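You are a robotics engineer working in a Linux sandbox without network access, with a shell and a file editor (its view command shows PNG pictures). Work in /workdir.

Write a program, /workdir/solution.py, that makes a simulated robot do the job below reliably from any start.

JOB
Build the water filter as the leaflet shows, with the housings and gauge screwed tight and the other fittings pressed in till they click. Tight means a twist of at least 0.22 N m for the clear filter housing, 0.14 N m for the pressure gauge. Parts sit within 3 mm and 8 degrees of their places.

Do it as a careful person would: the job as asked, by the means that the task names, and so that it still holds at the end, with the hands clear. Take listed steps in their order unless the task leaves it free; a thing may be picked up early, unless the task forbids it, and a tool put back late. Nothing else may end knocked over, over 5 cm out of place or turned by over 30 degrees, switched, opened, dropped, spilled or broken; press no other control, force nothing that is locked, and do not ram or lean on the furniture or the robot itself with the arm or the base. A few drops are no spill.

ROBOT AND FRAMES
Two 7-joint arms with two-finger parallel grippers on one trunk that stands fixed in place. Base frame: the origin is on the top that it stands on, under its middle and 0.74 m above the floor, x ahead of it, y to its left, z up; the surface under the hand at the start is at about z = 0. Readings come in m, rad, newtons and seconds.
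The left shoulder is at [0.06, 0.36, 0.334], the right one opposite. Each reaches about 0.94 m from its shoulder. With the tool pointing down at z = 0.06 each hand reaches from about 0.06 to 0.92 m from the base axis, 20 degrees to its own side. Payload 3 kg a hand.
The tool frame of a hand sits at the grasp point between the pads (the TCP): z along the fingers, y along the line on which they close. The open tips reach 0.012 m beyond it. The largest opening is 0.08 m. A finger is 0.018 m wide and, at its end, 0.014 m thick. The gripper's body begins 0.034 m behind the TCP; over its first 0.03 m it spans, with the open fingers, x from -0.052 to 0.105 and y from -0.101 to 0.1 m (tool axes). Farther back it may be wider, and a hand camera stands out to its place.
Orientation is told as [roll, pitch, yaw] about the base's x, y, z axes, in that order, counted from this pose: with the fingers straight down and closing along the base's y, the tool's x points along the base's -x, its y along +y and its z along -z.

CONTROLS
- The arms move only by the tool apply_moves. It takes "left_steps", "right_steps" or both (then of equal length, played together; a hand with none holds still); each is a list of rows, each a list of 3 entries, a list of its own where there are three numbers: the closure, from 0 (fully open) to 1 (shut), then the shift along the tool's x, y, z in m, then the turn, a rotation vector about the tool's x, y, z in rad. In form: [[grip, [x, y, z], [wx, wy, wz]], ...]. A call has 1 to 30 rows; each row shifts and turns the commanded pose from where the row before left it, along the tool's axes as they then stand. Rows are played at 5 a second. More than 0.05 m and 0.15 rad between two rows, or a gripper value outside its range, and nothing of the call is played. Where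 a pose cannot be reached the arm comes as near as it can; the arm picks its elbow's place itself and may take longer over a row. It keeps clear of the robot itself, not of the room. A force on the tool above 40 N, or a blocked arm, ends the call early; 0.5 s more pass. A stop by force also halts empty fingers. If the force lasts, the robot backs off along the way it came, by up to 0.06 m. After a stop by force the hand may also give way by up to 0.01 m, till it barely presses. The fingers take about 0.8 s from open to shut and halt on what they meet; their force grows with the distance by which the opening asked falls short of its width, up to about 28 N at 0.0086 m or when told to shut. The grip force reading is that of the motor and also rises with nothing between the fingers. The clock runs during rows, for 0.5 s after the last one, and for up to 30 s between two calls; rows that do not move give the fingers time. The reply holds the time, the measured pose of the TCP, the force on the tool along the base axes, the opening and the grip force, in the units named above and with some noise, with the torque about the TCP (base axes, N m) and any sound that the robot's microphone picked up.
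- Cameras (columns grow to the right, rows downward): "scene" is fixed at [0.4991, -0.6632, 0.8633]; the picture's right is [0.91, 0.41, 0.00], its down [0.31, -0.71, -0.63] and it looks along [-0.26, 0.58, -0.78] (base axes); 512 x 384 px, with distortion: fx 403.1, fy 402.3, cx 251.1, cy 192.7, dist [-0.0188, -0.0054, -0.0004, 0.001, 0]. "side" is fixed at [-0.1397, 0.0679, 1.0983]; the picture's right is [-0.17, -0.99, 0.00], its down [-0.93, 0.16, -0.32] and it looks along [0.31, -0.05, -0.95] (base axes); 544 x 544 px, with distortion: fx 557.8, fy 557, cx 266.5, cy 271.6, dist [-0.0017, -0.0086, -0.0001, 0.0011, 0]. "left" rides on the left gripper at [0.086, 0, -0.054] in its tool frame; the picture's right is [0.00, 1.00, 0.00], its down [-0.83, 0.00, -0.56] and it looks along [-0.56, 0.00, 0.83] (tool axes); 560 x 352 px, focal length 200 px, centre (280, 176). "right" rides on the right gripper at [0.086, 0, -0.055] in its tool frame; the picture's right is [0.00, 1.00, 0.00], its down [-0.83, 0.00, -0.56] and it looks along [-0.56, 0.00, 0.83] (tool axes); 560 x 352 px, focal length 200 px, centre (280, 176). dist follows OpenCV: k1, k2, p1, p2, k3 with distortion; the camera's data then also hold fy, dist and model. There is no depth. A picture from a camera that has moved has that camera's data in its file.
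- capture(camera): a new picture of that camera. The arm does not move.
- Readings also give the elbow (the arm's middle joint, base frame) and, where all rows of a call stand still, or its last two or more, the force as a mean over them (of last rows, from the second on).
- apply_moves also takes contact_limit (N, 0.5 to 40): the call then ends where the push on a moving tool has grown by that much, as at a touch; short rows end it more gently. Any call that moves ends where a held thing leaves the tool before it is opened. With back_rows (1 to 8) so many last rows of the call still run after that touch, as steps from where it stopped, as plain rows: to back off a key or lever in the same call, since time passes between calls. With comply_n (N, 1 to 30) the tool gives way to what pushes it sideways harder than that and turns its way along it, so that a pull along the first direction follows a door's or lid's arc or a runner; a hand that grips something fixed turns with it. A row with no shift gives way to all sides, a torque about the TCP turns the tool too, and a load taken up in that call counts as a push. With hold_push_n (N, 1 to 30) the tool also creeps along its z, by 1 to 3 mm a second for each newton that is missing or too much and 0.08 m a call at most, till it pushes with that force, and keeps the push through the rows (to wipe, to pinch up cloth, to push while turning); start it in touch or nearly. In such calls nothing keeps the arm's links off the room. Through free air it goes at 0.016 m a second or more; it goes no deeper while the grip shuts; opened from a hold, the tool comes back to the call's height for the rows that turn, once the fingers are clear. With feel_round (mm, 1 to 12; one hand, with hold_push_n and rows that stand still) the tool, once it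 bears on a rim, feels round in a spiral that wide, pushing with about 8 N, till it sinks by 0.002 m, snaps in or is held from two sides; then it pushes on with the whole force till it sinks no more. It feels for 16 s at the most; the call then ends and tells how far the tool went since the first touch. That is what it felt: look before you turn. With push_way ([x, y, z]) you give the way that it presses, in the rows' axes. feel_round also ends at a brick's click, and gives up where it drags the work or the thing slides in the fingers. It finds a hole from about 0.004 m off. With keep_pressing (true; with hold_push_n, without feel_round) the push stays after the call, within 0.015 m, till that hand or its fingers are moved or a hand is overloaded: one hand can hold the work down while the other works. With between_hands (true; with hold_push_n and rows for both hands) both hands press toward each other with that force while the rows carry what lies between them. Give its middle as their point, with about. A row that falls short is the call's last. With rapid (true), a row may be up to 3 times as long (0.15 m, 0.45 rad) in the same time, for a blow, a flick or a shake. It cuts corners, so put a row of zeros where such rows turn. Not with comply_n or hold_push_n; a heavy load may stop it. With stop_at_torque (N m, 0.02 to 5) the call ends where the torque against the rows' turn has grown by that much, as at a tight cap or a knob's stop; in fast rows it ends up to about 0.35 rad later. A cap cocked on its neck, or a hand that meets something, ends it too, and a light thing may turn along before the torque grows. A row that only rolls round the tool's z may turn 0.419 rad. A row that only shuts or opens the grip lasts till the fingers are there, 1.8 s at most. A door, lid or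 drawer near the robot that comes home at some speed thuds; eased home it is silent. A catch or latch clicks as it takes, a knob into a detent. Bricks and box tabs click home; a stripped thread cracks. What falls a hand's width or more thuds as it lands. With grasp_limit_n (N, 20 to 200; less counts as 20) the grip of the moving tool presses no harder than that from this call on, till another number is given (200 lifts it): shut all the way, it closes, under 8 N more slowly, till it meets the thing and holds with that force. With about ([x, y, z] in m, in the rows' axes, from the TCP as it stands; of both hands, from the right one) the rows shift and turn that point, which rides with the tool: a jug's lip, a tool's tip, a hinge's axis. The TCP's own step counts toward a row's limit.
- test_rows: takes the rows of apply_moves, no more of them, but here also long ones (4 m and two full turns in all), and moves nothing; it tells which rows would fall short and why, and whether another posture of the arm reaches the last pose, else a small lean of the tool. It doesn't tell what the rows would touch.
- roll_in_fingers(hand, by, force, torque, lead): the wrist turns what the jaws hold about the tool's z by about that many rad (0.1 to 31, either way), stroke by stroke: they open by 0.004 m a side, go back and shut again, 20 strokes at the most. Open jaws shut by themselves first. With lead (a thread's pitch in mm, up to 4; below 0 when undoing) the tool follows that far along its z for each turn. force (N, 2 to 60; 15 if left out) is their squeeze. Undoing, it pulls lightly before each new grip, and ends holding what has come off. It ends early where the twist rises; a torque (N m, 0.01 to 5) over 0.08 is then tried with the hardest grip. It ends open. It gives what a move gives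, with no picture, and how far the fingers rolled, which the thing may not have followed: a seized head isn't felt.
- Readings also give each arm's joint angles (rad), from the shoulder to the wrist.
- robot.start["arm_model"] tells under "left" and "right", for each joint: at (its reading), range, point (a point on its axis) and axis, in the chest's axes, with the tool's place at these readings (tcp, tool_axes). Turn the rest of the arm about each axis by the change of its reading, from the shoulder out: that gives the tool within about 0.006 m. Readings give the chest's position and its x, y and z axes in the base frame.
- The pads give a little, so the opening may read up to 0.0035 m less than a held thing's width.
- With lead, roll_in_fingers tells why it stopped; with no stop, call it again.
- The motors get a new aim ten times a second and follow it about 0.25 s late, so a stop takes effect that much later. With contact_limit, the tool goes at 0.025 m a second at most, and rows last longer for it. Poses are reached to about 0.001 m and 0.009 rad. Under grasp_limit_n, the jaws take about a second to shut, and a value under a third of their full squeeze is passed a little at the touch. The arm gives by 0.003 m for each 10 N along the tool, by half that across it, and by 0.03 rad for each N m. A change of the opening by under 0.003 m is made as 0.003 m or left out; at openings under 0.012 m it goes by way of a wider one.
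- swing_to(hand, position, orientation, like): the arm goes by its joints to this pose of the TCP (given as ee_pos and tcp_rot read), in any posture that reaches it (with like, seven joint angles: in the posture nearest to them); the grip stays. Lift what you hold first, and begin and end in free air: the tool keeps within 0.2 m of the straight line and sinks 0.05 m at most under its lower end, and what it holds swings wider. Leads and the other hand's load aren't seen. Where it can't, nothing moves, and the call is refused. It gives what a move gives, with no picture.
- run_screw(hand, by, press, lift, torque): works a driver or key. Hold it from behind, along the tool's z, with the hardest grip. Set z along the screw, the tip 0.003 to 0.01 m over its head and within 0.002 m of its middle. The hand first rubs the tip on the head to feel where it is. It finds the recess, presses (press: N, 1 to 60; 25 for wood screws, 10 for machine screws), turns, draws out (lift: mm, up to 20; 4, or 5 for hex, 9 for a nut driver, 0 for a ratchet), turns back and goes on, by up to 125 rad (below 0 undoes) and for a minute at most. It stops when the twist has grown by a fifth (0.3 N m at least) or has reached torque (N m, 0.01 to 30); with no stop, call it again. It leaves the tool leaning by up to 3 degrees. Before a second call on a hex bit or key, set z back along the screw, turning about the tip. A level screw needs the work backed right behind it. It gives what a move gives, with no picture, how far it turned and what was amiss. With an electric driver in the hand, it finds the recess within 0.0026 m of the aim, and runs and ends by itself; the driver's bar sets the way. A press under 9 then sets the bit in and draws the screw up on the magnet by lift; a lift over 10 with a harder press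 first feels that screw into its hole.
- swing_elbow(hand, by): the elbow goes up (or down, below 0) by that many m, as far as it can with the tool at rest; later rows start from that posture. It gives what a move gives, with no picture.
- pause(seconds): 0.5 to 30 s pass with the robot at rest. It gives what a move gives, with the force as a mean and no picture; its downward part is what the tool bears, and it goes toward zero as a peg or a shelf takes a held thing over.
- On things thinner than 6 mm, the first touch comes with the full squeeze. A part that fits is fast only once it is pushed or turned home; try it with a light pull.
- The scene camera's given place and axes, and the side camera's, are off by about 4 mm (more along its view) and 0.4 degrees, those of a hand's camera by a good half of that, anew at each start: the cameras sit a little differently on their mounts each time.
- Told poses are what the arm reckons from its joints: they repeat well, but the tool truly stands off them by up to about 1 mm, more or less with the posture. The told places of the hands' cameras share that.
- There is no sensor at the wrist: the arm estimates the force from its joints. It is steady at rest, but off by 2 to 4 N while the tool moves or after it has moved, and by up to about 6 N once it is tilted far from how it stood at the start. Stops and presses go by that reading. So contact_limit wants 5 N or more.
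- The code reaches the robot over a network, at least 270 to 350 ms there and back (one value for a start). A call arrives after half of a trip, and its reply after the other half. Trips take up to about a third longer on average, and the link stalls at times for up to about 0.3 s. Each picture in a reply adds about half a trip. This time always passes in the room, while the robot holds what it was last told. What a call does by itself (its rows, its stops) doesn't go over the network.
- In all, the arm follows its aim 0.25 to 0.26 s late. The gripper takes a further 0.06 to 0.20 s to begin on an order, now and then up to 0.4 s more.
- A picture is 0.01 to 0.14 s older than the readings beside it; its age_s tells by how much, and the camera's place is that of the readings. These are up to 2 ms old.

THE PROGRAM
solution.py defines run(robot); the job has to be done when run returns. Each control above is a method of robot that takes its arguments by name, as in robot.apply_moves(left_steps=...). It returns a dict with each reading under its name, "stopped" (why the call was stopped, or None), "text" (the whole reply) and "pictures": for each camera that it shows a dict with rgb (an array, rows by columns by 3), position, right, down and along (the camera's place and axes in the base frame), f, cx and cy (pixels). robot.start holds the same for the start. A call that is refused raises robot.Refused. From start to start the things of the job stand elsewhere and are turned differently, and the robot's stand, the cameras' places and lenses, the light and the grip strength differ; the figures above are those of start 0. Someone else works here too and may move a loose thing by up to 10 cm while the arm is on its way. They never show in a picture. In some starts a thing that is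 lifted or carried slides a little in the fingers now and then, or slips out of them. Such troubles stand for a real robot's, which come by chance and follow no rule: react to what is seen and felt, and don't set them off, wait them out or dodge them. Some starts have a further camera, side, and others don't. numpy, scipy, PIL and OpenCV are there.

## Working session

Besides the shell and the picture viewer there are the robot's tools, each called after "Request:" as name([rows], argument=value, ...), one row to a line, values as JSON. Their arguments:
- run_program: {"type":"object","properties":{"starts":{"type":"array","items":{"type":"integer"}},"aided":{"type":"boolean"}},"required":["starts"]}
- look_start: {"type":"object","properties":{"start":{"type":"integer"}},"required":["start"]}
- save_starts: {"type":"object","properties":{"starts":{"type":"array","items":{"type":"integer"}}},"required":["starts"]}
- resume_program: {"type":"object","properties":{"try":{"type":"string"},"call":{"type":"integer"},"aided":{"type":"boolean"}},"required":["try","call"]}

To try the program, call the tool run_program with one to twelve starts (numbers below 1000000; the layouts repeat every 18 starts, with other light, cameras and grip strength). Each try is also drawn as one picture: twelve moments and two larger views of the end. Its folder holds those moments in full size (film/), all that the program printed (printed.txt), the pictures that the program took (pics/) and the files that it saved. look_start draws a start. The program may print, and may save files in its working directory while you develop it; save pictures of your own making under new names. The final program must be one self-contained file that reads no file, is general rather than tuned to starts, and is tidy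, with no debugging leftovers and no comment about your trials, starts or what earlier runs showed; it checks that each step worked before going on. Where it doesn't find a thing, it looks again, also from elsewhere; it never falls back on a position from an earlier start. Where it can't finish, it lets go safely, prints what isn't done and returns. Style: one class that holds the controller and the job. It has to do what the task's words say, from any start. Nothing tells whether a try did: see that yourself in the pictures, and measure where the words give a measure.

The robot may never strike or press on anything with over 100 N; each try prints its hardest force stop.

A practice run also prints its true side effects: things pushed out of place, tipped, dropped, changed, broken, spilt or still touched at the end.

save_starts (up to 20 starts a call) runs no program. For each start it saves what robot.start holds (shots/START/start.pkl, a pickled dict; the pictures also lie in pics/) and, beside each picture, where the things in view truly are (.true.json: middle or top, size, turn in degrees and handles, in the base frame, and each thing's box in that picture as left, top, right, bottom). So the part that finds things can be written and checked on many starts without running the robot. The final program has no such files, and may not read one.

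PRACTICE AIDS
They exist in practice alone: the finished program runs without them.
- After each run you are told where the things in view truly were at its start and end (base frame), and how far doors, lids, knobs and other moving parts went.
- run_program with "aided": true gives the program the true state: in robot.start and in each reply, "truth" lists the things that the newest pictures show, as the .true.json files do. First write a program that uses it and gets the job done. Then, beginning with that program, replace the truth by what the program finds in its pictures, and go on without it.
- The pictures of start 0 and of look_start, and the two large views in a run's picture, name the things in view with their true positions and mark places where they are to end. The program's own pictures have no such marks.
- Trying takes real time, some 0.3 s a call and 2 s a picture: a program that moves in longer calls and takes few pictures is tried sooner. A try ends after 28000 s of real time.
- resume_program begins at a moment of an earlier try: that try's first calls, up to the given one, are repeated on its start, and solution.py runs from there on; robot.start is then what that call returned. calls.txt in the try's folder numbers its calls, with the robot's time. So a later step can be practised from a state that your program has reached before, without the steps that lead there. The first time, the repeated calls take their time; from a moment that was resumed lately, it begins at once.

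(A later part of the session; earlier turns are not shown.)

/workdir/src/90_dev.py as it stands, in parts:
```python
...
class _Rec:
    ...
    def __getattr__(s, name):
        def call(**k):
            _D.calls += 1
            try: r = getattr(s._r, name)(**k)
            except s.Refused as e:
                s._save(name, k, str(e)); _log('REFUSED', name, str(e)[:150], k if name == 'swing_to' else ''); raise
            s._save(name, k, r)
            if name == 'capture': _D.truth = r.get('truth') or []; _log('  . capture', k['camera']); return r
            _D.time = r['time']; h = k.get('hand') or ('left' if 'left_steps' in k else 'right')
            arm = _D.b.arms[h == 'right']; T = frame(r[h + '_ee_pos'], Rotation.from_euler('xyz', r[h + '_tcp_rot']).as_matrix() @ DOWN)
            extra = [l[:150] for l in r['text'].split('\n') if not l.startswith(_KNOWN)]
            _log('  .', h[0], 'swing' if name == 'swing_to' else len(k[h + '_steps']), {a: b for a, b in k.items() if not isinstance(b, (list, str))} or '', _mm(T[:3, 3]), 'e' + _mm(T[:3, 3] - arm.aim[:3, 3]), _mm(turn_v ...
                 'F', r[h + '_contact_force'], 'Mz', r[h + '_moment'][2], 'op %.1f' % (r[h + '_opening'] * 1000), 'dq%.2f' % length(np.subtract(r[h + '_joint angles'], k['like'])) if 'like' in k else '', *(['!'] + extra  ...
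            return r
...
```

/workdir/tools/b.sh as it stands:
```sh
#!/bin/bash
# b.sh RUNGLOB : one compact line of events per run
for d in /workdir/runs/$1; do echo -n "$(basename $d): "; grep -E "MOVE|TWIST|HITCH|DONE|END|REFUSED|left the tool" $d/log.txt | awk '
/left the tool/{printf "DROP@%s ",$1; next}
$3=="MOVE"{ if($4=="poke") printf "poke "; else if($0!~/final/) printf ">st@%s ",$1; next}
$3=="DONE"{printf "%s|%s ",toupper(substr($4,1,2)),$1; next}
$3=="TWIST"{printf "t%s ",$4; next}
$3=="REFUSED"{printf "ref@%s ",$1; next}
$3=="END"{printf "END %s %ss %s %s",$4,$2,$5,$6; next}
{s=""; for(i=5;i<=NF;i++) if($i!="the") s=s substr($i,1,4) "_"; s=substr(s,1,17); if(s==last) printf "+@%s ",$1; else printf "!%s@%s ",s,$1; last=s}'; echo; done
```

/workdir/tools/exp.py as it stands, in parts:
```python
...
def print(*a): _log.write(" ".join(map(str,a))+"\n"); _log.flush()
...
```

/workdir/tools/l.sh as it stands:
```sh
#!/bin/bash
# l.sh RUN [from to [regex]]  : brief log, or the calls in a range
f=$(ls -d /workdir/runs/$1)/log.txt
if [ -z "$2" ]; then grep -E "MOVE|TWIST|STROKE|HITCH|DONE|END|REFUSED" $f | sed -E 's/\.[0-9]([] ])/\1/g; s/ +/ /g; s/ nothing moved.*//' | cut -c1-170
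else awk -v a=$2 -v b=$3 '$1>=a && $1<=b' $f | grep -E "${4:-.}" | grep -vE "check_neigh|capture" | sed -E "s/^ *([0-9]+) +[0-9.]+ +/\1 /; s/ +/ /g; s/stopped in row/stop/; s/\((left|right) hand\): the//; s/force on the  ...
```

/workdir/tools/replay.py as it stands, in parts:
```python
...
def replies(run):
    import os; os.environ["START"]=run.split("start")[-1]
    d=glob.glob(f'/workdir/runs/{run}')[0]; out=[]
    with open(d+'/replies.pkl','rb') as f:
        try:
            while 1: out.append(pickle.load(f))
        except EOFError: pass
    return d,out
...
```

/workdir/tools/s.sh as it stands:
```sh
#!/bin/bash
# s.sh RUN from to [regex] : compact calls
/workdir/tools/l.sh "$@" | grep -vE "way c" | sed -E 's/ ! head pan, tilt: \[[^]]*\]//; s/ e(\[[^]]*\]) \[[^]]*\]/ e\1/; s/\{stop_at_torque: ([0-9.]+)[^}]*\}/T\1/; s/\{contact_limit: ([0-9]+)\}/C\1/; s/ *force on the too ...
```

```bash
cd /workdir; tools/b.sh "021*" | cut -c1-700; tools/s.sh 021_start108 78 104 | head -70
```

```text
021_start108: RI|47 RI|72 !ther_is_no_free_w@73 +@73 >st@73 DROP@95 !ring_slip_out_of_@95 !ther_is_no_free_w@102 +@102 +@102 +@102 +@102 +@102 +@102 +@102 +@102 +@102 +@102 +@102 +@102 +@102 +@102 +@102 +@102 +@102 +@102 +@102 +@102 +@102 +@102 +@102 +@102 +@102 END 2 230.5s cpu132 real509
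021_start110: RI|46 RI|66 RI|85 CR|103 BL|121 GR|137 t0.60 HO|176 !elbo_is_not_wher_@181 t0.38 HO|227 t0.58 HO|268 >st@268 ref@279 EL|305 t0.58 GA|370 ST|388 KN|405 SP|423 END 14 984.1s cpu57 real1990
021_start111: RI|46 RI|71 poke RI|98 CR|117 BL|135 GR|151 t0.49 HO|186 t0.38 HO|226 !hous_is_not_wher_@243 t0.63 HO|276 >st@276 ref@288 EL|315 t0.72 GA|379 ST|397 KN|414 SP|433 END 14 977.5s cpu60 real1954
021_start112: ref@52 RI|61 poke RI|97 RI|114 CR|132 BL|147 GR|163 t0.42 HO|204 t0.54 HO|243 t0.67 HO|284 >st@284 EL|317 t0.28 t0.56 GA|385 ST|403 KN|420 SP|440 END 14 1047.4s cpu60 real2020
021_start113: poke poke poke poke RI|89 !elbo_is_not_wher_@95 RI|120 RI|140 !crea_need_anot_st@154 +@156 +@158 +@160 +@164 +@167 >st@167 +@169 >st@169 +@171 >st@171 +@173 !crea_is_not_wher_@177 CR|201 BL|219 GR|235 t0.56 HO|270 >st@270 t0.29 t0.21 t0.74 HO|342 poke !hous_is_not_wher_@349 poke +@365 >st@374 t0.14 t0.50 HO|437 >st@437 EL|470 t0.48 GA|545 ST|563 KN|580 SP|597 END 14 1276.6s cpu74 real2270
021_start114: RI|52 poke RI|80 poke RI|110 CR|130 BL|146 GR|162 t0.53 HO|199 t0.57 HO|241 t0.56 HO|286 >st@286 ref@297 !stop_is_not_wher_@311 !elbo_is_not_wher_@324 poke +@338 >st@347 DROP@357 !elbo_slip_out_of_@357 >st@365 >st@380 !elbo_is_not_wher_@401 >st@410 +@431 >st@439 >st@454 !arm_did_not_get_t@464 >st@464 +@465 >st@465 +@466 >st@466 +@467 >st@467 +@468 >st@468 +@469 >st@469 +@470 >st@470 +@471 >st@471 +@472 +@475 >st@475 +@476 >st@476 +@477 >st@477 +@478 >st@478 +@479 >st@479 +@480 >st@480 +@481 >st@481 +@482 >st@482 +@483 >st@483 +@484 +@485 +@486 +@487 +@488 END 9 1168.9s cpu191 real2002
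021_start117: poke RI|56 RI|75 poke RI|105 CR|125 BL|141 GR|158 t0.52 HO|199 t0.59 HO|238 t0.49 HO|278 >st@278 >st@297 ref@309 EL|335 t1.18 GA|410 ST|428 !ther_is_no_free_w@439 ref@442 KN|450 SP|476 END 14 1079.1s cpu77 real2002
021_start118: RI|47 RI|67 RI|93 CR|110 BL|127 GR|143 t0.54 HO|184 t0.50 HO|225 t0.48 HO|261 >st@261 EL|296 t0.76 GA|364 ST|381 >st@381 KN|418 SP|437 END 14 1027.8s cpu58 real1973
021_start119: !ring_need_anot_st@42 RI|56 RI|74 RI|93 CR|111 BL|128 GR|144 t0.42 HO|185 t0.44 HO|225 t0.44 HO|265 >st@265 EL|300 t0.26 t0.43 GA|372 ST|391 KN|408 SP|425 END 14 978.3s cpu49 real1934
021_start125: poke RI|56 RI|80 poke poke RI|117 CR|135 BL|153 GR|169 t0.54 HO|210 >st@210 t0.47 HO|267 >st@267 !hous_need_anot_st@295 t0.43 HO|334 >st@334 !elbo_slip_out_of_@350 >st@359 !elbo_need_anot_st@371 >st@371 EL|394 t0.68 GA|459 ST|476 KN|493 SP|511 END 14 1138.3s cpu98 real2005
78 . l 1 [342.2 374.2 120.3] op 30.9 
79 . l 3 [341.6 374.3 144.6] op 30.9 
80 . l 3 [341.1 374.2 263.6] op 30.9 
81 . l swing [503.5 290.8 262.4] op 30.9 dq0.07
82 prior housing [503.2 291.5 205.8] err[0.2 0.5 -1.2] tilt 0.1/1
82 held housing s0.75 f0.67 [502.4 291.6 205.8] err[-0.6 0.6 -1.2] tilt 0.4/1
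83 . l 4 [505.5 288.9 126.3] op 30.9 
84 prior housing [505.4 289.2 69.6] err[0.4 0.2 -0.4] tilt 0.4/1
84 held housing s0.70 f0.58 [505.0 289.1 69.3] err[-0.0 0.1 -0.7] tilt 0.2/1
85 . l 5 C8 [504.1 289.6 113.0] op 30.9 
86 . l 5 [504.4 289.6 152.7] op 48.9 
86 MOVE ring left [181.6 387.7 29.9] tilt55 op14 c9.1 -> left [321.1 -1.3 69.7] tilt55 op10 c3.0 final w4 z15 gc5.0 cpu30 real326
87 . l swing [181.4 387.8 150.2] op 48.9 dq0.02
88 . l 1 [181.6 387.8 150.7] op 14.0 
89 approach ring s1.29 f0.98 d[-0.4 0.6 0.0] [177.2 361.8 17.0] err[-0.8 -0.2 -0.0] tilt 0.0/0
90 . l 3 [180.6 387.6 45.2] op 14.0 
91 approach ring s1.24 f0.88 d[-0.2 -0.1 0.0] [177.0 361.7 17.0] err[-1.0 -0.3 0.0] tilt 0.4/0
92 . l 7 C8 [181.9 388.7 30.1] op 14.0 
93 . l 1 [181.9 388.7 30.4] op 1.8 
94 . l 3 [180.6 388.6 53.3] op 1.6 
95 . l 3 [181.1 388.5 133.5] e[0.3 0.0 -40.1] op 0.0 ! stop 3  held thing left the tool
95 HITCH ring slipped out of the fingers 
96 . l 1 [181.3 388.5 133.4] op 12.0 
97 . l 8 [180.5 388.4 463.6] op 12.0 
98 . l swing [307.4 450.8 221.9] op 12.0 dq0.03
99 . l 1 [307.4 450.7 221.9] op 80.1 
101 . l swing [307.7 549.1 222.1] op 80.1 dq0.04
102 search ring s1.29 f0.92 [198.5 358.1 14.4] err[0.5 0.1 0.4] tilt 167.7/8
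102 MOVE ring left [186.1 380.3 31.1] tilt56 op14 c5.3 -> left [319.7 0.0 70.3] tilt45 op10 c2.2 final w4 z15 gc4.5 cpu32 real373
102 HITCH RuntimeError there is no free way for the arm 
102 MOVE ring left [186.1 380.3 31.1] tilt56 op14 c17.3 -> left [319.7 0.0 70.3] tilt45 op10 c2.2 final w4 z15 gc4.5 cpu35 real375
102 HITCH RuntimeError there is no free way for the arm 
102 MOVE ring left [186.1 380.3 31.1] tilt56 op14 c29.3 -> left [319.7 0.0 70.3] tilt45 op10 c2.2 final w4 z15 gc4.5 cpu38 real379
102 HITCH RuntimeError there is no free way for the arm 
102 MOVE ring left [186.1 380.3 31.1] tilt56 op14 c41.3 -> left [319.7 0.0 70.3] tilt45 op10 c2.2 final w4 z15 gc4.5 cpu42 real382
102 HITCH RuntimeError there is no free way for the arm 
102 MOVE ring left [183.5 378.1 31.7] tilt55 op14 c52.8 -> left [319.7 0.0 70.3] tilt45 op10 c2.2 final w4 z15 gc4.5 cpu46 real386
102 HITCH RuntimeError there is no free way for the arm 
102 MOVE ring left [186.1 380.3 31.1] tilt56 op14 c64.0 -> left [319.7 0.0 70.3] tilt45 op10 c2.2 final w4 z15 gc4.5 cpu49 real390
102 HITCH RuntimeError there is no free way for the arm 
102 MOVE ring left [183.5 378.1 31.7] tilt55 op14 c75.5 -> left [319.7 0.0 70.3] tilt45 op10 c2.2 final w4 z15 gc4.5 cpu52 real393
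102 HITCH RuntimeError there is no free way for the arm 
102 MOVE ring left [186.1 380.3 31.1] tilt56 op14 c86.7 -> left [319.7 0.0 70.3] tilt45 op10 c2.2 final w4 z15 gc4.5 cpu56 real397
102 HITCH RuntimeError there is no free way for the arm 
102 MOVE ring left [183.5 378.1 31.7] tilt55 op14 c98.2 -> left [319.7 0.0 70.3] tilt45 op10 c2.2 final w4 z15 gc4.5 cpu60 real400
102 HITCH RuntimeError there is no free way for the arm 
102 MOVE ring left [186.1 380.3 31.1] tilt56 op14 c109.4 -> left [319.7 0.0 70.3] tilt45 op10 c2.2 final w4 z15 gc4.5 cpu63 real404
102 HITCH RuntimeError there is no free way for the arm 
102 MOVE ring left [183.5 378.1 31.7] tilt55 op14 c120.9 -> left [319.7 0.0 70.3] tilt45 op10 c2.2 final w4 z15 gc4.5 cpu67 real408
102 HITCH RuntimeError there is no free way for the arm 
102 MOVE ring left [186.1 380.3 31.1] tilt56 op14 c132.1 -> left [319.7 0.0 70.3] tilt45 op10 c2.2 final w4 z15 gc4.5 cpu70 real411
102 HITCH RuntimeError there is no free way for the arm 
102 MOVE ring left [183.5 378.1 31.7] tilt55 op14 c143.6 -> left [319.7 0.0 70.3] tilt45 op10 c2.2 final w4 z15 gc4.5 cpu74 real415
102 HITCH RuntimeError there is no free way for the arm 
102 MOVE ring left [186.1 380.3 31.1] tilt56 op14 c154.9 -> left [319.7 0.0 70.3] tilt45 op10 c2.2 final w4 z15 gc4.5 cpu77 real418
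102 HITCH RuntimeError there is no free way for the arm 
102 MOVE ring left [183.5 378.1 31.7] tilt55 op14 c166.3 -> left [319.7 0.0 70.3] tilt45 op10 c2.2 final w4 z15 gc4.5 cpu81 real422
102 HITCH RuntimeError there is no free way for the arm 
102 MOVE ring left [186.1 380.3 31.1] tilt56 op14 c177.6 -> left [319.7 0.0 70.3] tilt45 op10 c2.2 final w4 z15 gc4.5 cpu84 real426
102 HITCH RuntimeError there is no free way for the arm 
102 MOVE ring left [183.5 378.1 31.7] tilt55 op14 c189.0 -> left [319.7 0.0 70.3] tilt45 op10 c2.2 final w4 z15 gc4.5 cpu88 real430
102 HITCH RuntimeError there is no free way for the arm 
102 MOVE ring left [186.1 380.3 31.1] tilt56 op14 c200.3 -> left [319.7 0.0 70.3] tilt45 op10 c2.2 final w4 z15 gc4.5 cpu93 real435
102 HITCH RuntimeError there is no free way for the arm 
102 MOVE ring left [183.5 378.1 31.7] tilt55 op14 c211.7 -> left [319.7 0.0 70.3] tilt45 op10 c2.2 final w4 z15 gc4.5 cpu98 real440
102 HITCH RuntimeError there is no free way for the arm 
102 MOVE ring left [186.1 380.3 31.1] tilt56 op14 c223.0 -> left [319.7 0.0 70.3] tilt45 op10 c2.2 final w4 z15 gc4.5 cpu103 real445
102 HITCH RuntimeError there is no free way for the arm 
102 MOVE ring left [183.5 378.1 31.7] tilt55 op14 c234.4 -> left [319.7 0.0 70.3] tilt45 op10 c2.2 final w4 z15 gc4.5 cpu107 real449
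102 HITCH RuntimeError there is no free way for the arm 
```

```bash
cd /workdir; cat src/40_arm.py; cat tools/snap.py tools/t_snap.py
```

```text
# ------------------------------------------------------------- kinematics

EASY_POSTURE = np.array([0, 0.1, 0, 2.3, 0, 0.7, 0])
TIGHTEST_ELBOW = 2.97
# The ways in which the wrist may be bent and the elbow swung out, the usual ones first.
POSTURE_STYLES = ((1, 0), (-1, 0), (1, -0.7), (1, 0.7), (-1, -0.7), (-1, 0.7), (1, -1.15), (1, 1.15))


def make_chain(model, chest):
    """The fixed steps between an arm's joints, each of which turns about its own z."""
    steps, before = [], inverse(chest)
    for point, axis, at in zip(model["point"], model["axis"], model["at"]):
        joint = frame(point, turn_onto(Z, unit(axis)))
        steps.append(inverse(before) @ joint @ frame(axes=turn(-at * Z)))
        before = joint
    tool = frame(model["tcp"], Rotation.from_matrix(np.transpose(model["tool_axes"])).as_matrix())
    low, high = np.transpose(model["range"]) + [[0.1], [-0.1]]
    low[3], high[3] = 0.85, TIGHTEST_ELBOW
    return Record(steps=steps, tip=inverse(before) @ tool, low=low, high=high, shoulder=(steps[0] @ steps[1])[:3, 3])


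def joint_frames(chain, postures):
    """For each posture, the frames of the seven joints and of the tool."""
    postures = np.atleast_2d(postures)
    spins = np.tile(np.eye(4), postures.shape + (1, 1))
    spins[..., 0, 0] = spins[..., 1, 1] = np.cos(postures)
    spins[..., 1, 0] = np.sin(postures)
    spins[..., 0, 1] = -spins[..., 1, 0]
    frames = [chain.steps[0] @ spins[:, 0]]
    for k in range(1, 7):
        frames.append(frames[-1] @ chain.steps[k] @ spins[:, k])
    return np.stack(frames + [frames[-1] @ chain.tip], 1)


def follow(chain, postures, goals, rounds=3, ease=0.0):
    """The postures that reach the goals by the least joint motion, as the arm's own control does; nan if none.

    With `ease`, the elbow also settles toward standing upright over the line from shoulder to wrist.
    """
    postures = np.array(postures, float, ndmin=2)
    live = np.isfinite(postures).all(1)
    angles, goals = postures[live], np.reshape(goals, (-1, 4, 4))[live]
    for left in range(rounds * live.any(), 0, -1):
        frames = joint_frames(chain, angles)
        axes, tool = frames[:, :7, :3, 2], frames[:, 7]
        rates = np.concatenate([np.cross(axes, tool[:, None, :3, 3] - frames[:, :7, :3, 3]), axes], 2)
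        spin = Rotation.from_matrix(goals[:, :3, :3] @ tool[:, :3, :3].transpose(0, 2, 1)).as_rotvec()
        error = np.hstack([goals[:, :3, 3] - tool[:, :3, 3], spin])
        drift = -ease * (left > 2) * angles * (0, 0, 1, 0, 0, 0, 0)
        wanted = error - np.einsum("nji,nj->ni", rates, drift)
        push = np.linalg.solve(rates.transpose(0, 2, 1) @ rates + 1e-5 * np.eye(6), wanted[..., None])
        step = drift + (rates @ push)[..., 0]
        size = np.abs(step).max(1, keepdims=True)
        angles = angles + step / np.maximum(1, size / 0.5)
        reached = (size[:, 0] < 0.02) & np.all((chain.low - 0.03 < angles) & (angles < chain.high + 0.03), 1)
        postures[live] = np.where(reached[:, None], angles, np.nan)
    return postures


def postures_for(chain, goals, bend=1, swivel=0.0):
    """Postures that reach the goals with the wrist bent one way (1) or the other (-1); nan if none."""
    def aim(joint, have, want):
        frames = joint_frames(chain, postures)
        axis = frames[:, joint, :3, 2]
        have, want = np.cross(axis, have(frames)), np.cross(axis, want)
        postures[:, joint] += np.arctan2(np.sum(np.cross(have, want) * axis, 1), np.sum(have * want, 1))

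    folds = np.linspace(3.0, 0.5, 26)
    spans = joint_frames(chain, np.outer(folds, np.eye(7)[3]))[:, 4, :3, 3] - chain.shoulder
    wrist = goals[:, :3, 3] - 0.207 * goals[:, :3, 2] - chain.shoulder
    postures = np.tile(EASY_POSTURE * (1, 1, 1, 1, 1, bend, 1) + swivel * np.eye(7)[2], (len(goals), 1))
    offset = -0.088 * wrist * (1, 1, 0) / np.linalg.norm(wrist[:, :2], axis=1, keepdims=True)
    for _ in range(2):
        postures[:, 3] = np.interp(np.linalg.norm(wrist + offset, axis=1), np.linalg.norm(spans, axis=1), folds)
        for joint in (0, 1):
            aim(joint, lambda frames: frames[:, 4, :3, 3] - chain.shoulder, wrist + offset)
        for joint in (4, 5) if bend > 0 else (5,):
            aim(joint, lambda frames: frames[:, 7, :3, 2], goals[:, :3, 2])
        frames = joint_frames(chain, postures)
        offset = frames[:, 4, :3, 3] - frames[:, 7, :3, 3] + 0.207 * frames[:, 7, :3, 2]
    aim(6, lambda frames: frames[:, 7, :3, 0], goals[:, :3, 0])
    middle = (chain.low + chain.high) / 2
    return follow(chain, wrap(postures - middle) + middle, goals, 7, ease=float(not swivel))


def posture_costs(chain, postures):
    """How awkward postures are; inf beyond the joints' ranges."""
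    spare = np.minimum(postures - chain.low, chain.high - postures)
    costs = np.sum(np.exp(-spare.clip(0) / (0.2, 0.2, 0.2, 0.05, 0.3, 0.12, 0.2)), 1) * 2 + 0.15 * postures[:, 4] ** 2
    return np.where(np.all(spare > 0, 1), costs + 0.8 * postures[:, 2] ** 2, np.inf)


ARM_RADII = np.array([80, 85, 75, 70, 65, 55, 55, 60]) * MM


def arm_balls(frames):
    """Centres of balls that cover an arm from the upper arm to the last joint."""
    upper, elbow, wrist, tool = (frames[:, k, :3, 3] for k in (2, 3, 4, 7))
    forearm, side, pointing = (frames[:, k, :3, 2] for k in (4, 5, 7))
    back = forearm * np.sign(np.sum(forearm * (elbow - wrist), 1, keepdims=True))
    return np.stack([upper, elbow, wrist + 0.27 * back, wrist + 0.14 * back, wrist, wrist + 0.07 * side,
                     wrist - 0.07 * side, tool - 0.207 * pointing], 1)


def arm_thing(chain, posture):
    """An arm at rest as an obstacle for the other one, with the berth that the robot keeps round it."""
    frames = joint_frames(chain, posture)[0]
    joints = [chain.shoulder * (1, 1, 0), *frames[[1, 2, 3, 4], :3, 3], carry(frames[7], -0.207 * Z), frames[6, :3, 3]]
    axles = [(carry(frames[k], -0.08 * Z), carry(frames[k], 0.08 * Z)) for k in (1, 3)]
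    links = [rod((a + 0.07 * unit(a - b)) / MM, (b + 0.07 * unit(b - a)) / MM, 100, rims="")
             for a, b in [*zip(joints, joints[1:]), *axles]]
    hand = block((-75, -125, -130), (135, 125, 35), within=frames[7], edges=False)
    return Record(kind="arm", shape=make_shape(links, [hand], 1.0), pose=np.eye(4))
"""snap.py RUN call : replays and pickles the builder's state to /tmp/snap_RUN_call.pkl ; load with get(RUN,call) (current src)"""
import sys,os,pickle
from replay import *
def get(run,call):
    f=f'/tmp/snap_{run}_{call}.pkl'
    if not os.path.exists(f):
        G=replay(run,call); b=G['_D'].b; print('replayed to',G['_D'].calls,list(G.get('L',{}))[-6:])
        d={k:v for k,v in vars(b).items() if k!='robot'}; d['state']={**d['state'],'pictures':{}}
        for t in d['things']+d['missing']+[a.part for a in d['arms'] if a.part]: t.screens=[]
        pickle.dump(d,open(f,'wb'))
    import lib; G=vars(lib)
    if 'FilterBuilder' not in G: exec(compile(open('/workdir/src/60_builder.py').read(),'/workdir/src/60_builder.py','exec'),G)
    b=G['FilterBuilder'].__new__(G['FilterBuilder']); vars(b).update(pickle.load(open(f,'rb')))
    for t in b.things+b.missing+[a.part for a in b.arms if a.part]: t.shape=G['SHAPES'][t.kind]
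    return b
from snap import get
import lib,time,sys
from lib import *
np.set_printoptions(suppress=True,precision=2,linewidth=200)
def st(s): return f"{s.arm.name} {(s.tool[:3,3]*1000).round()} tilt{angle_between(s.tool[:3,2],-Z)/DEG:.0f} op{s.opening*1000:.0f} c{s.cost:.1f}" if hasattr(s,'tool') else 'held'
for a in sys.argv[1:]:
    run,call=a.split('@'); b=get(run,int(call)); step=next(s for s in b.steps if not s.done); b.tries_in_hand=0
    b.nudge=lambda *a: print('nudge'); b.set_down_here=lambda *a: print('set down'); t=time.time()
    try: m=b.choose_move(step,2)
    except (LookupError,RuntimeError) as e: print(a,e); continue
    print(a,m.part.kind,'up',m.part.pose[2,:3],st(m.take),'->',st(m.put),m.put.final,m.put.part[2],m.put.depth,'w%.0f'%(m.put.grip.width*1e3),'%.0fs'%(time.time()-t))
    arm=m.put.arm; pts=np.vstack([HAND_POINTS,finger_points(b.read(arm,'opening'))]+([local(arm.grip.pose,probes(arm.part.kind).hull)] if arm.part else []))
    w=plan_way(b.scene(),arm.chain,Record(tool=b.tool(arm),posture=b.read(arm,'joint angles')),m.put if arm.part else m.take,pts,arm.idle_twin,b.dice); print('  way',w.cost,[(r.tool[:3,3]*1e3).round() for r in getattr(w,'rungs',[])])
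```

```bash
cd /workdir; tools/s.sh 021_start114 286 347 | cut -c1-140
```

```text
286 . l 1 [333.2 91.2 147.8] op 40.8 
286 TWIST 0.56 run3.02
286 DONE housing run3.02
286 MOVE elbow left [391.8 456.2 27.6] tilt54 op55 c2.3 -> left [305.9 334.2 46.0] tilt36 op55 c13.4 w37 z36 gc0.3 cpu60 real1375
287 . l 2 [332.7 91.8 208.8] op 40.8 
288 . l swing [391.4 456.5 147.0] op 40.8 dq0.07
289 . l 1 [391.4 456.2 147.5] op 54.8 
290 approach elbow s1.16 f0.68 d[-0.4 -0.1 -0.0] [375.0 458.0 18.4] err[-0.0 -0.0 2.4] tilt 90.2/90 yaw -95.6/84.0
291 . l 3 [391.7 456.0 55.8] op 54.8 
292 approach elbow s1.23 f0.72 d[-0.1 0.0 -0.0] [374.9 458.0 18.3] err[-0.1 0.0 2.3] tilt 90.1/90 yaw -95.4/84.0
293 . l 11 C8 [391.6 456.2 28.4] op 54.8 
294 . l 1 [391.6 456.2 28.4] op 36.2 
295 . l 3 [391.3 456.2 52.0] op 36.2 
296 . l 3 [391.8 456.3 172.2] op 36.3 
297 REFUSED swing_to it found no way there; nothing moved {hand: left, position: [0.3059324483562972, 0.3342332937310472, 0.1959982712031316
298 . l 30 [315.8 346.3 196.3] op 36.2 
299 . l 5 [305.9 334.1 196.2] op 36.2 
300 prior elbow [301.7 327.1 179.4] err[2.7 4.1 -0.6] tilt 0.1/5 yaw 149.8/-28.0
300 held elbow s0.80 f0.66 [299.0 322.5 181.0] err[-0.0 -0.5 1.0] tilt 0.6/5 yaw 149.8/-28.0
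300 track grey board sockets s0.75 f0.59 d[-0.3 -0.4 0.0] [315.2 374.8 11.0] err[0.2 -0.2 0.0] tilt 0.0/0 yaw -90.0/-90.0
300 track grey board sockets s0.75 f0.59 d[0.7 -0.4 0.0] [315.2 374.8 11.0] err[0.2 -0.2 0.0] tilt 0.0/0 yaw -90.0/-90.0
301 . l 3 [308.5 339.9 70.9] op 36.2 
302 prior elbow [304.4 333.0 54.0] err[2.4 4.0 -1.0] tilt 0.6/4 yaw 149.6/-28.0
302 held elbow s0.59 f0.55 [304.3 333.1 54.4] err[2.3 4.1 -0.6] tilt 0.3/4 yaw 149.5/-28.0
302 track grey board sockets s0.81 f0.56 d[0.2 -0.2 0.1] [315.7 375.0 11.1] err[0.7 -0.0 0.1] tilt 0.0/0 yaw -90.0/-90.0
302 track grey board sockets s0.84 f0.58 d[0.1 0.2 0.0] [315.6 374.4 11.0] err[0.6 -0.6 0.0] tilt 0.0/0 yaw -90.0/-90.0
303 . l 9 C8 [306.2 334.7 57.6] e[-0.2 -0.1 11.7] op 36.2 ! stop 7
304 . l 4 C8 [306.2 334.9 57.6] e[-0.1 0.1 11.7] op 36.2 ! stop 2
305 . l 5 {hold_push_n: 9, feel_round: 4} [307.1 342.7 38.6] e[0.9 7.8 -19.0] op 35.5 ! the left tool went since the first touch: [0.0009, 0
306 . l 5 [307.0 343.3 78.6] op 55.6 
306 MOVE elbow right [303.0 336.0 42.5] tilt7 op55 c2.9 -> right [111.7 46.3 75.2] tilt10 op55 c4.5 final w37 z39 gc1.0 cpu62 real1461
307 . l 2 [306.9 343.3 168.8] op 55.6 
308 . l swing [445.9 458.4 462.0] op 55.6 dq0.01
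309 . r swing [302.9 336.3 162.4] op 40.6 dq0.10
310 . r 1 [303.2 336.1 162.5] op 54.8 
311 HITCH stopper is not where it was 
312 . r swing [446.4 -458.2 462.1] op 54.8 dq0.02
313 . l swing [313.6 477.3 221.1] op 55.6 dq0.02
314 . l 1 [314.0 477.2 221.5] op 79.6 
316 . l swing [364.3 290.8 221.3] op 79.6 dq0.01
318 . l swing [434.9 387.9 208.4] op 79.6 dq0.01
319 search stopper s0.98 f0.67 [302.8 359.0 21.4] err[-0.2 -0.0 0.4] tilt 2.7/0
319 MOVE elbow right [303.0 336.0 42.5] tilt7 op55 c2.9 -> right [111.7 46.3 75.2] tilt10 op55 c4.5 final w37 z39 gc1.0 cpu66 real1496
320 . l swing [446.2 458.4 461.7] op 79.6 dq0.01
321 . r swing [303.8 336.4 162.6] op 54.8 dq0.10
322 approach elbow s0.57 f0.33 d[0.1 1.0 -0.0] [302.9 335.8 22.6] err[4.9 6.8 1.6] tilt 3.5/113 yaw 149.9/-29.0
322 approach elbow s0.56 f0.30 d[0.6 0.0 0.0] [307.5 342.9 22.6] err[9.5 13.9 1.6] tilt 3.5/113 yaw 150.1/-29.0
323 . r 3 [301.9 335.8 68.0] e[-1.1 -0.1 0.2] op 54.8 
324 approach elbow s0.47 f0.25 d[-0.0 0.4 -0.0] [302.9 336.3 22.6] err[4.9 7.3 1.6] tilt 0.2/113 yaw 149.9/-29.0
324 approach elbow s0.50 f0.24 d[0.4 -0.0 -0.0] [303.4 338.8 22.6] err[5.4 9.8 1.6] tilt 0.2/113 yaw 149.9/-29.0
324 HITCH elbow is not where it was 
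325 . r 4 [302.9 335.6 218.7] op 54.8 
326 . r swing [446.3 -459.0 461.6] op 54.8 dq0.01
327 . l swing [354.0 421.5 221.3] op 79.6 dq0.03
329 . l swing [354.1 249.7 221.7] op 79.6 dq0.02
331 . l swing [414.0 284.3 208.0] op 79.6 dq0.05
332 search elbow s0.96 f0.56 [298.2 329.0 23.1] err[0.2 -0.0 2.1] tilt 113.9/113 yaw 151.4/-29.0
332 MOVE poke left [264.8 319.4 39.2] tilt45 op0 c3.4 [40.7 9.4 0.0] [332.1 317.5 31.0]
333 . l swing [264.9 319.4 158.9] op 79.6 dq0.07
334 . l 1 [264.8 319.5 159.3] op 0.0 
335 . l 2 [264.2 319.2 69.2] op 0.0 
336 . l 12 C8 [265.0 319.6 39.7] op 0.0 
337 . l 11 C12 [305.1 328.4 40.4] e[-0.5 -0.5 1.0] op 0.0 
338 . l 4 [293.1 326.3 89.4] op 0.0 
338 HITCH elbow is not where it was 
339 . l 1 [293.3 326.2 89.1] op 12.0 
340 . l 2 [293.1 326.0 149.7] op 12.0 
341 . l swing [384.7 423.2 221.6] op 12.0 dq0.01
342 . l 1 [384.7 422.8 221.7] op 79.5 
344 . l swing [334.8 237.1 221.6] op 79.5 dq0.02
346 . l swing [444.3 285.6 208.6] op 79.5 dq0.07
347 search elbow s0.94 f0.55 [299.6 328.0 22.8] err[-0.4 -0.0 1.8] tilt 113.1/112 yaw 150.8/-29.0
347 MOVE elbow left [304.9 336.7 25.4] tilt30 op55 c3.2 -> left [316.9 -135.7 26.3] tilt7 op55 c1.2 w39 z27 gc2.5 cpu80 real1577
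```

```bash
cd /workdir; tools/s.sh 021_start114 348 466 | grep -vE "swing|\. [lr] [1-4] \[[^!]*$|prior" | cut -c1-150 | sed 's/ tilt 0.0\/0//; s/grey board sockets/gbs/'
```

```text
350 approach elbow s1.17 f0.71 d[-0.4 0.5 0.0] [299.2 328.5 21.7] err[-0.8 0.5 0.7] tilt 113.4/112 yaw 151.2/-29.0
352 approach elbow s1.30 f0.79 d[0.0 -0.1 -0.0] [299.2 328.4 21.7] err[-0.8 0.4 0.7] tilt 114.0/112 yaw 151.3/-29.0
353 . l 14 C8 [304.8 337.3 25.7] op 55.5 
357 HITCH elbow slipped out of the fingers 
365 search elbow s0.89 f0.53 [273.5 -228.0 18.3] err[0.5 -0.0 2.3] tilt 92.3/90 yaw -172.0/7.0
365 MOVE elbow left [282.8 -226.7 22.5] tilt0 op55 c0.3 -> left [327.3 -140.7 22.5] tilt0 op55 c0.1 w39 z19 gc2.5 cpu87 real1631
368 approach elbow s1.22 f0.68 d[-1.4 -1.1 0.0] [272.1 -229.1 16.5] err[-0.9 -1.1 0.5] tilt 90.3/90 yaw -172.1/7.0
370 approach elbow s1.28 f0.75 d[-0.1 0.1 0.1] [272.0 -229.0 16.6] err[-1.0 -1.0 0.6] tilt 90.4/90 yaw -172.2/7.0
371 . l 11 C8 [281.3 -227.3 22.8] op 54.9 
376 held elbow s1.05 f0.73 [317.9 -142.1 166.0] err[-1.1 -0.1 -0.0] tilt 90.1/90 yaw -171.8/8.0
378 held elbow s1.15 f0.80 [318.1 -141.4 30.9] err[-0.9 -0.4 -0.1] tilt 90.3/90 yaw -171.9/8.0
379 . l 5 C8 [327.7 -141.1 22.8] op 38.2 
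380 . l 5 [328.2 -141.0 62.6] op 55.4 
380 MOVE elbow left [315.7 -127.7 24.6] tilt24 op55 c9.8 -> left [322.4 325.0 44.1] tilt66 op55 c25.7 w37 z34 gc1.1 cpu97 real1677
384 approach elbow s1.21 f0.74 d[1.3 -0.9 0.0] [319.0 -143.1 16.5] err[-0.0 -1.1 0.5] tilt 90.0/90 yaw -172.4/7.0
386 approach elbow s1.17 f0.73 d[0.1 0.1 0.2] [319.1 -143.0 16.8] err[0.1 -1.0 0.8] tilt 89.8/90 yaw -172.6/7.0
387 . l 11 C8 [317.2 -128.6 24.3] op 55.4 
392 held elbow s1.08 f0.68 [317.9 318.0 150.3] err[-1.1 0.0 0.3] tilt 0.5/0 yaw -33.4/146.0
392 track gbs s0.26 f0.12 d[-0.1 0.7 -0.0] [315.4 375.8 11.0] err[11.4 16.8 -0.0] yaw -90.0/-91.0
392 track gbs s0.25 f0.08 d[-0.1 -0.0 0.0] [317.3 364.2 11.0] err[13.3 5.2 0.0] yaw -90.0/-91.0
394 held elbow s1.06 f0.66 [317.8 318.2 54.7] err[-1.2 -0.8 -0.3] tilt 0.2/1 yaw -30.9/149.0
394 track gbs s0.13 f0.15 d[0.1 0.4 -0.0] [315.6 375.5 11.0] err[11.6 16.5 -0.0] yaw -90.0/-91.0
394 track gbs s0.28 f0.12 d[0.4 0.1 -0.0] [325.8 377.3 11.0] err[21.8 18.3 -0.0] yaw -90.0/-91.0
395 . l 9 C8 [323.6 325.9 44.1] op 36.3 
396 . l 5 [323.7 325.6 84.3] op 55.4 
396 MOVE elbow right [318.7 318.5 49.6] tilt10 op55 c1.4 -> right [111.7 46.3 75.2] tilt10 op55 c4.7 final w37 z39 gc1.0 cpu98 real1727
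401 approach elbow s0.26 f0.17 d[0.2 -0.6 -0.0] [319.0 318.0 29.7] err[-11.0 5.0 11.7] tilt 0.4/43 yaw -30.1/150.0
401 approach elbow s0.45 f0.23 d[0.2 -0.2 -0.0] [330.0 311.5 29.7] err[-0.0 -1.5 11.7] tilt 0.6/43 yaw -30.1/150.0
401 HITCH elbow is not where it was 
410 search elbow s1.05 f0.60 [329.3 313.1 19.6] err[-0.7 0.1 1.6] tilt 43.6/43 yaw -31.9/150.0
410 MOVE elbow right [331.4 311.9 37.0] tilt14 op36 c1.1 -> right [310.4 323.2 42.9] tilt30 op36 c26.2 w18 z33 gc0.5 cpu111 real1764
415 approach elbow s0.68 f0.25 d[0.3 0.1 -0.0] [329.7 313.2 20.7] err[-0.3 0.2 2.7] tilt 43.7/43 yaw -31.4/150.0
415 approach elbow s1.24 f0.77 d[-0.1 0.4 -0.1] [333.2 312.4 20.7] err[3.2 -0.6 2.7] tilt 43.2/43 yaw -31.2/150.0
417 approach elbow s1.12 f0.67 d[0.6 -0.3 -0.1] [333.8 312.1 20.8] err[3.8 -0.9 2.8] tilt 43.1/43 yaw -30.7/150.0
418 . r 13 C8 [335.7 310.6 37.4] op 36.7 
423 held elbow s0.98 f0.66 [303.4 327.6 145.8] err[-0.6 0.6 0.8] tilt 0.1/1 yaw 149.4/-30.0
423 track gbs s0.14 f0.11 d[0.4 0.4 -0.0] [315.8 375.5 11.0] err[11.8 16.5 -0.0] yaw -90.0/-91.0
423 track gbs s0.59 f0.46 d[-0.3 -1.3 -0.0] [304.2 361.9 11.0] err[0.2 2.9 -0.0] yaw -90.0/-91.0
425 held elbow s0.96 f0.65 [302.6 327.8 53.9] err[0.6 0.8 -0.1] tilt 0.2/1 yaw 150.5/-29.0
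425 track gbs s0.17 f0.10 d[-1.1 -0.3 -0.0] [314.4 374.8 11.0] err[10.4 15.8 -0.0] yaw -90.0/-91.0
425 track gbs s0.54 f0.37 d[0.1 -0.1 0.0] [304.6 363.0 11.0] err[0.6 4.0 0.0] yaw -90.0/-91.0
426 . r 9 C8 [309.3 323.2 47.3] op 16.9 
427 . r 5 [309.0 323.5 88.0] op 35.8 
427 MOVE elbow right [302.9 327.5 48.8] tilt10 op55 c1.8 -> right [111.7 46.3 75.2] tilt10 op55 c4.5 final w37 z39 gc1.0 cpu114 real1801
431 approach elbow s0.24 f0.16 d[-0.1 0.2 -0.0] [302.9 327.7 28.9] err[11.9 -6.3 10.9] tilt 0.3/43 yaw 149.9/-30.0
431 approach elbow s0.41 f0.24 d[-0.6 -1.0 0.0] [292.3 337.5 28.9] err[1.3 3.5 10.9] tilt 0.1/43 yaw 150.0/-30.0
431 HITCH elbow is not where it was 
439 search elbow s1.04 f0.63 [290.1 333.8 19.4] err[-0.9 -0.2 1.4] tilt 42.9/43 yaw 151.3/-30.0
439 MOVE stopper left [302.8 359.0 35.4] tilt30 op33 c2.0 -> left [310.5 417.2 38.9] tilt30 op33 c0.6 w15 z27 gc0.0 cpu116 real1823
442 approach stopper s1.15 f0.76 d[-1.9 -0.3 -0.0] [300.8 358.7 20.5] err[-1.2 0.7 -0.5] tilt 0.1/0
444 approach stopper s1.16 f0.84 d[0.3 -0.1 0.0] [301.1 358.5 20.5] err[-0.9 0.5 -0.5] tilt 0.1/0
445 . l 10 C8 [301.4 358.8 35.5] op 33.3 
450 held stopper s0.97 f0.81 [310.4 417.6 143.9] err[-0.6 0.6 -0.1] tilt 0.3/0
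450 track gbs s0.15 f0.15 d[-0.1 -0.3 0.0] [315.4 374.8 11.0] err[11.4 15.8 0.0] yaw -90.0/-91.0
450 track gbs s0.55 f0.30 d[-0.3 0.0 0.0] [303.1 363.2 11.0] err[-0.9 4.2 0.0] yaw -90.0/-91.0
452 held stopper s0.99 f0.81 [310.1 416.7 47.4] err[0.1 -0.3 -1.6] tilt 0.4/0
452 track gbs s0.19 f0.16 d[0.1 -0.7 -0.0] [315.6 374.4 11.0] err[11.6 15.4 -0.0] yaw -90.0/-91.0
452 track gbs s0.40 f0.25 d[-0.0 -0.5 -0.0] [306.5 385.7 11.0] err[2.5 26.7 -0.0] yaw -90.0/-91.0
453 . l 8 C8 [310.9 416.7 39.5] op 14.5 
454 . l 5 [311.3 416.7 80.0] op 33.6 
454 MOVE elbow left [289.0 336.4 37.1] tilt14 op36 c4.0 -> left [310.4 323.2 42.9] tilt30 op36 c31.8 w18 z33 gc0.5 cpu123 real1853
458 approach elbow s1.28 f0.78 d[-0.6 1.3 -0.1] [289.5 335.1 20.9] err[-1.5 1.1 2.9] tilt 43.8/43 yaw 150.7/-30.0
460 approach elbow s1.31 f0.80 d[0.5 -0.2 -0.1] [290.1 334.9 20.5] err[-0.9 0.9 2.5] tilt 45.1/43 yaw 150.0/-30.0
461 . l 14 C8 [288.1 337.8 36.4] op 36.6 
464 . l 2 [287.8 337.5 64.9] e[-0.1 0.2 -56.2] op 16.9 ! left hand out of reach, approached as far as the arm can: row 1 (row 1: the arm would meet th
464 HITCH arm did not get through 
464 MOVE elbow held -> left [310.2 323.6 42.9] tilt30 op36 c60.1 w18 z33 gc0.5 cpu126 real1873
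465 . l 1 [287.8 337.6 64.8] e[-0.1 0.1 -30.2] op 16.9 ! left hand out of reach, approached as far as the arm can: row 1 (row 1: the arm would meet th
465 HITCH arm did not get through 
465 MOVE elbow held -> left [310.2 322.7 42.9] tilt30 op36 c63.1 w18 z33 gc0.5 cpu129 real1879
466 . l 1 [287.8 337.6 64.8] e[-0.1 -0.0 -30.1] op 16.9 ! left hand out of reach, approached as far as the arm can: row 1 (row 1: the arm would meet t
466 HITCH arm did not get through 
466 MOVE elbow held -> left [310.0 323.4 42.9] tilt30 op36 c67.7 w18 z33 gc0.5 cpu132 real1885
```

```bash
cd /workdir/tools; export OMP_NUM_THREADS=1; cat replay.py | head -30; cat > /tmp/a.py <<'E'
from replay import *
import glob,os
for d in sorted(glob.glob('/workdir/runs/0[12][0189]*')):
    if not os.path.exists(d+'/replies.pkl'): continue
    try: R=replies(os.path.basename(d))[1]
    except Exception as e: continue
    n=0
    for i,(name,k,r) in enumerate(R):
        if isinstance(r,dict) and ('out of reach' in r.get('text','') or 'blocked' in r.get('text','')):
            n+=1
            if n>2: continue
            h=k.get('hand') or ('left' if 'left_steps' in k else 'right')
            print(os.path.basename(d),i,name,r[h+'_joint angles'],r[h+'_ee_pos'],r[h+'_tcp_rot'],[l for l in r['text'].split('\n') if 'out of reach' in l or 'blocked' in l][0][50:420])
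E
python < /tmp/a.py
```

```text
"""replay.py RUN [src]: feeds a run's recorded replies to its solution (or to the current src); stops when calls differ"""
import sys,glob,pickle,cv2,numpy as np
class Done(BaseException): pass
def replies(run):
    import os; os.environ["START"]=run.split("start")[-1]
    d=glob.glob(f'/workdir/runs/{run}')[0]; out=[]
    with open(d+'/replies.pkl','rb') as f:
        try:
            while 1: out.append(pickle.load(f))
        except EOFError: pass
    return d,out
def dec(r): return {**r,'pictures':{c:{**p,'rgb':cv2.imdecode(p['rgb'],1)} for c,p in r['pictures'].items()}}
class Fake:
    class Refused(Exception): pass
    def __init__(s,R,upto=1e9): s.R=R; s.k=0; s.start=dec(R[0][2]); s.upto=upto
    def __getattr__(s,name):
        def call(**k):
            s.k+=1
            if s.k>=len(s.R) or s.k>s.upto or s.R[s.k][0]!=name: raise Done(s.k)
            r=s.R[s.k][2]
            if isinstance(r,str): raise s.Refused(r)
            return dec(r)
        return call
def replay(run,upto=1e9,current=False):
    d,R=replies(run); G={'__name__':'sol'}
    if current:
        for f in sorted(glob.glob('/workdir/src/[1-9]*.py')): exec(compile(open(f).read(),f,'exec'),G)
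    else: exec(compile(open(d+'/solution.py').read(),d+'/solution.py','exec'),G)
    try: G['run'](Fake(R,upto),False)
    except Done as e:
019_start0 78 apply_moves [0.565, 0.328, 0.841, 2.166, 0.29, 0.375, -1.007] [0.1588, 0.2633, 0.2423] [-0.002, -0.522, 2.089] arm can: row 26 (row 26: the arm would meet the other arm; short by 0.004 m and 0.0 rad)
020_start98 287 apply_moves [0.972, 0.206, 0.511, 2.211, -0.831, 1.854, -0.595] [0.2536, 0.0087, 0.2673] [-0.361, 1.236, -2.655] rm can: row 11 (row 11: the arm would meet the other arm; short by 0.007 m and 0.052 rad)
021_start114 464 apply_moves [-1.457, 0.33, 0.977, 2.892, -2.492, 0.002, 1.567] [0.2878, 0.3375, 0.0649] [-0.119, -0.251, -0.398] rm can: row 1 (row 1: the arm would meet the robot's body; short by 0.026 m and 0.0 rad)
021_start114 465 apply_moves [-1.457, 0.33, 0.977, 2.892, -2.492, 0.002, 1.567] [0.2878, 0.3376, 0.0648] [-0.119, -0.251, -0.398] rm can: row 1 (row 1: the arm would meet the robot's body; short by 0.03 m and 0.0 rad)
```

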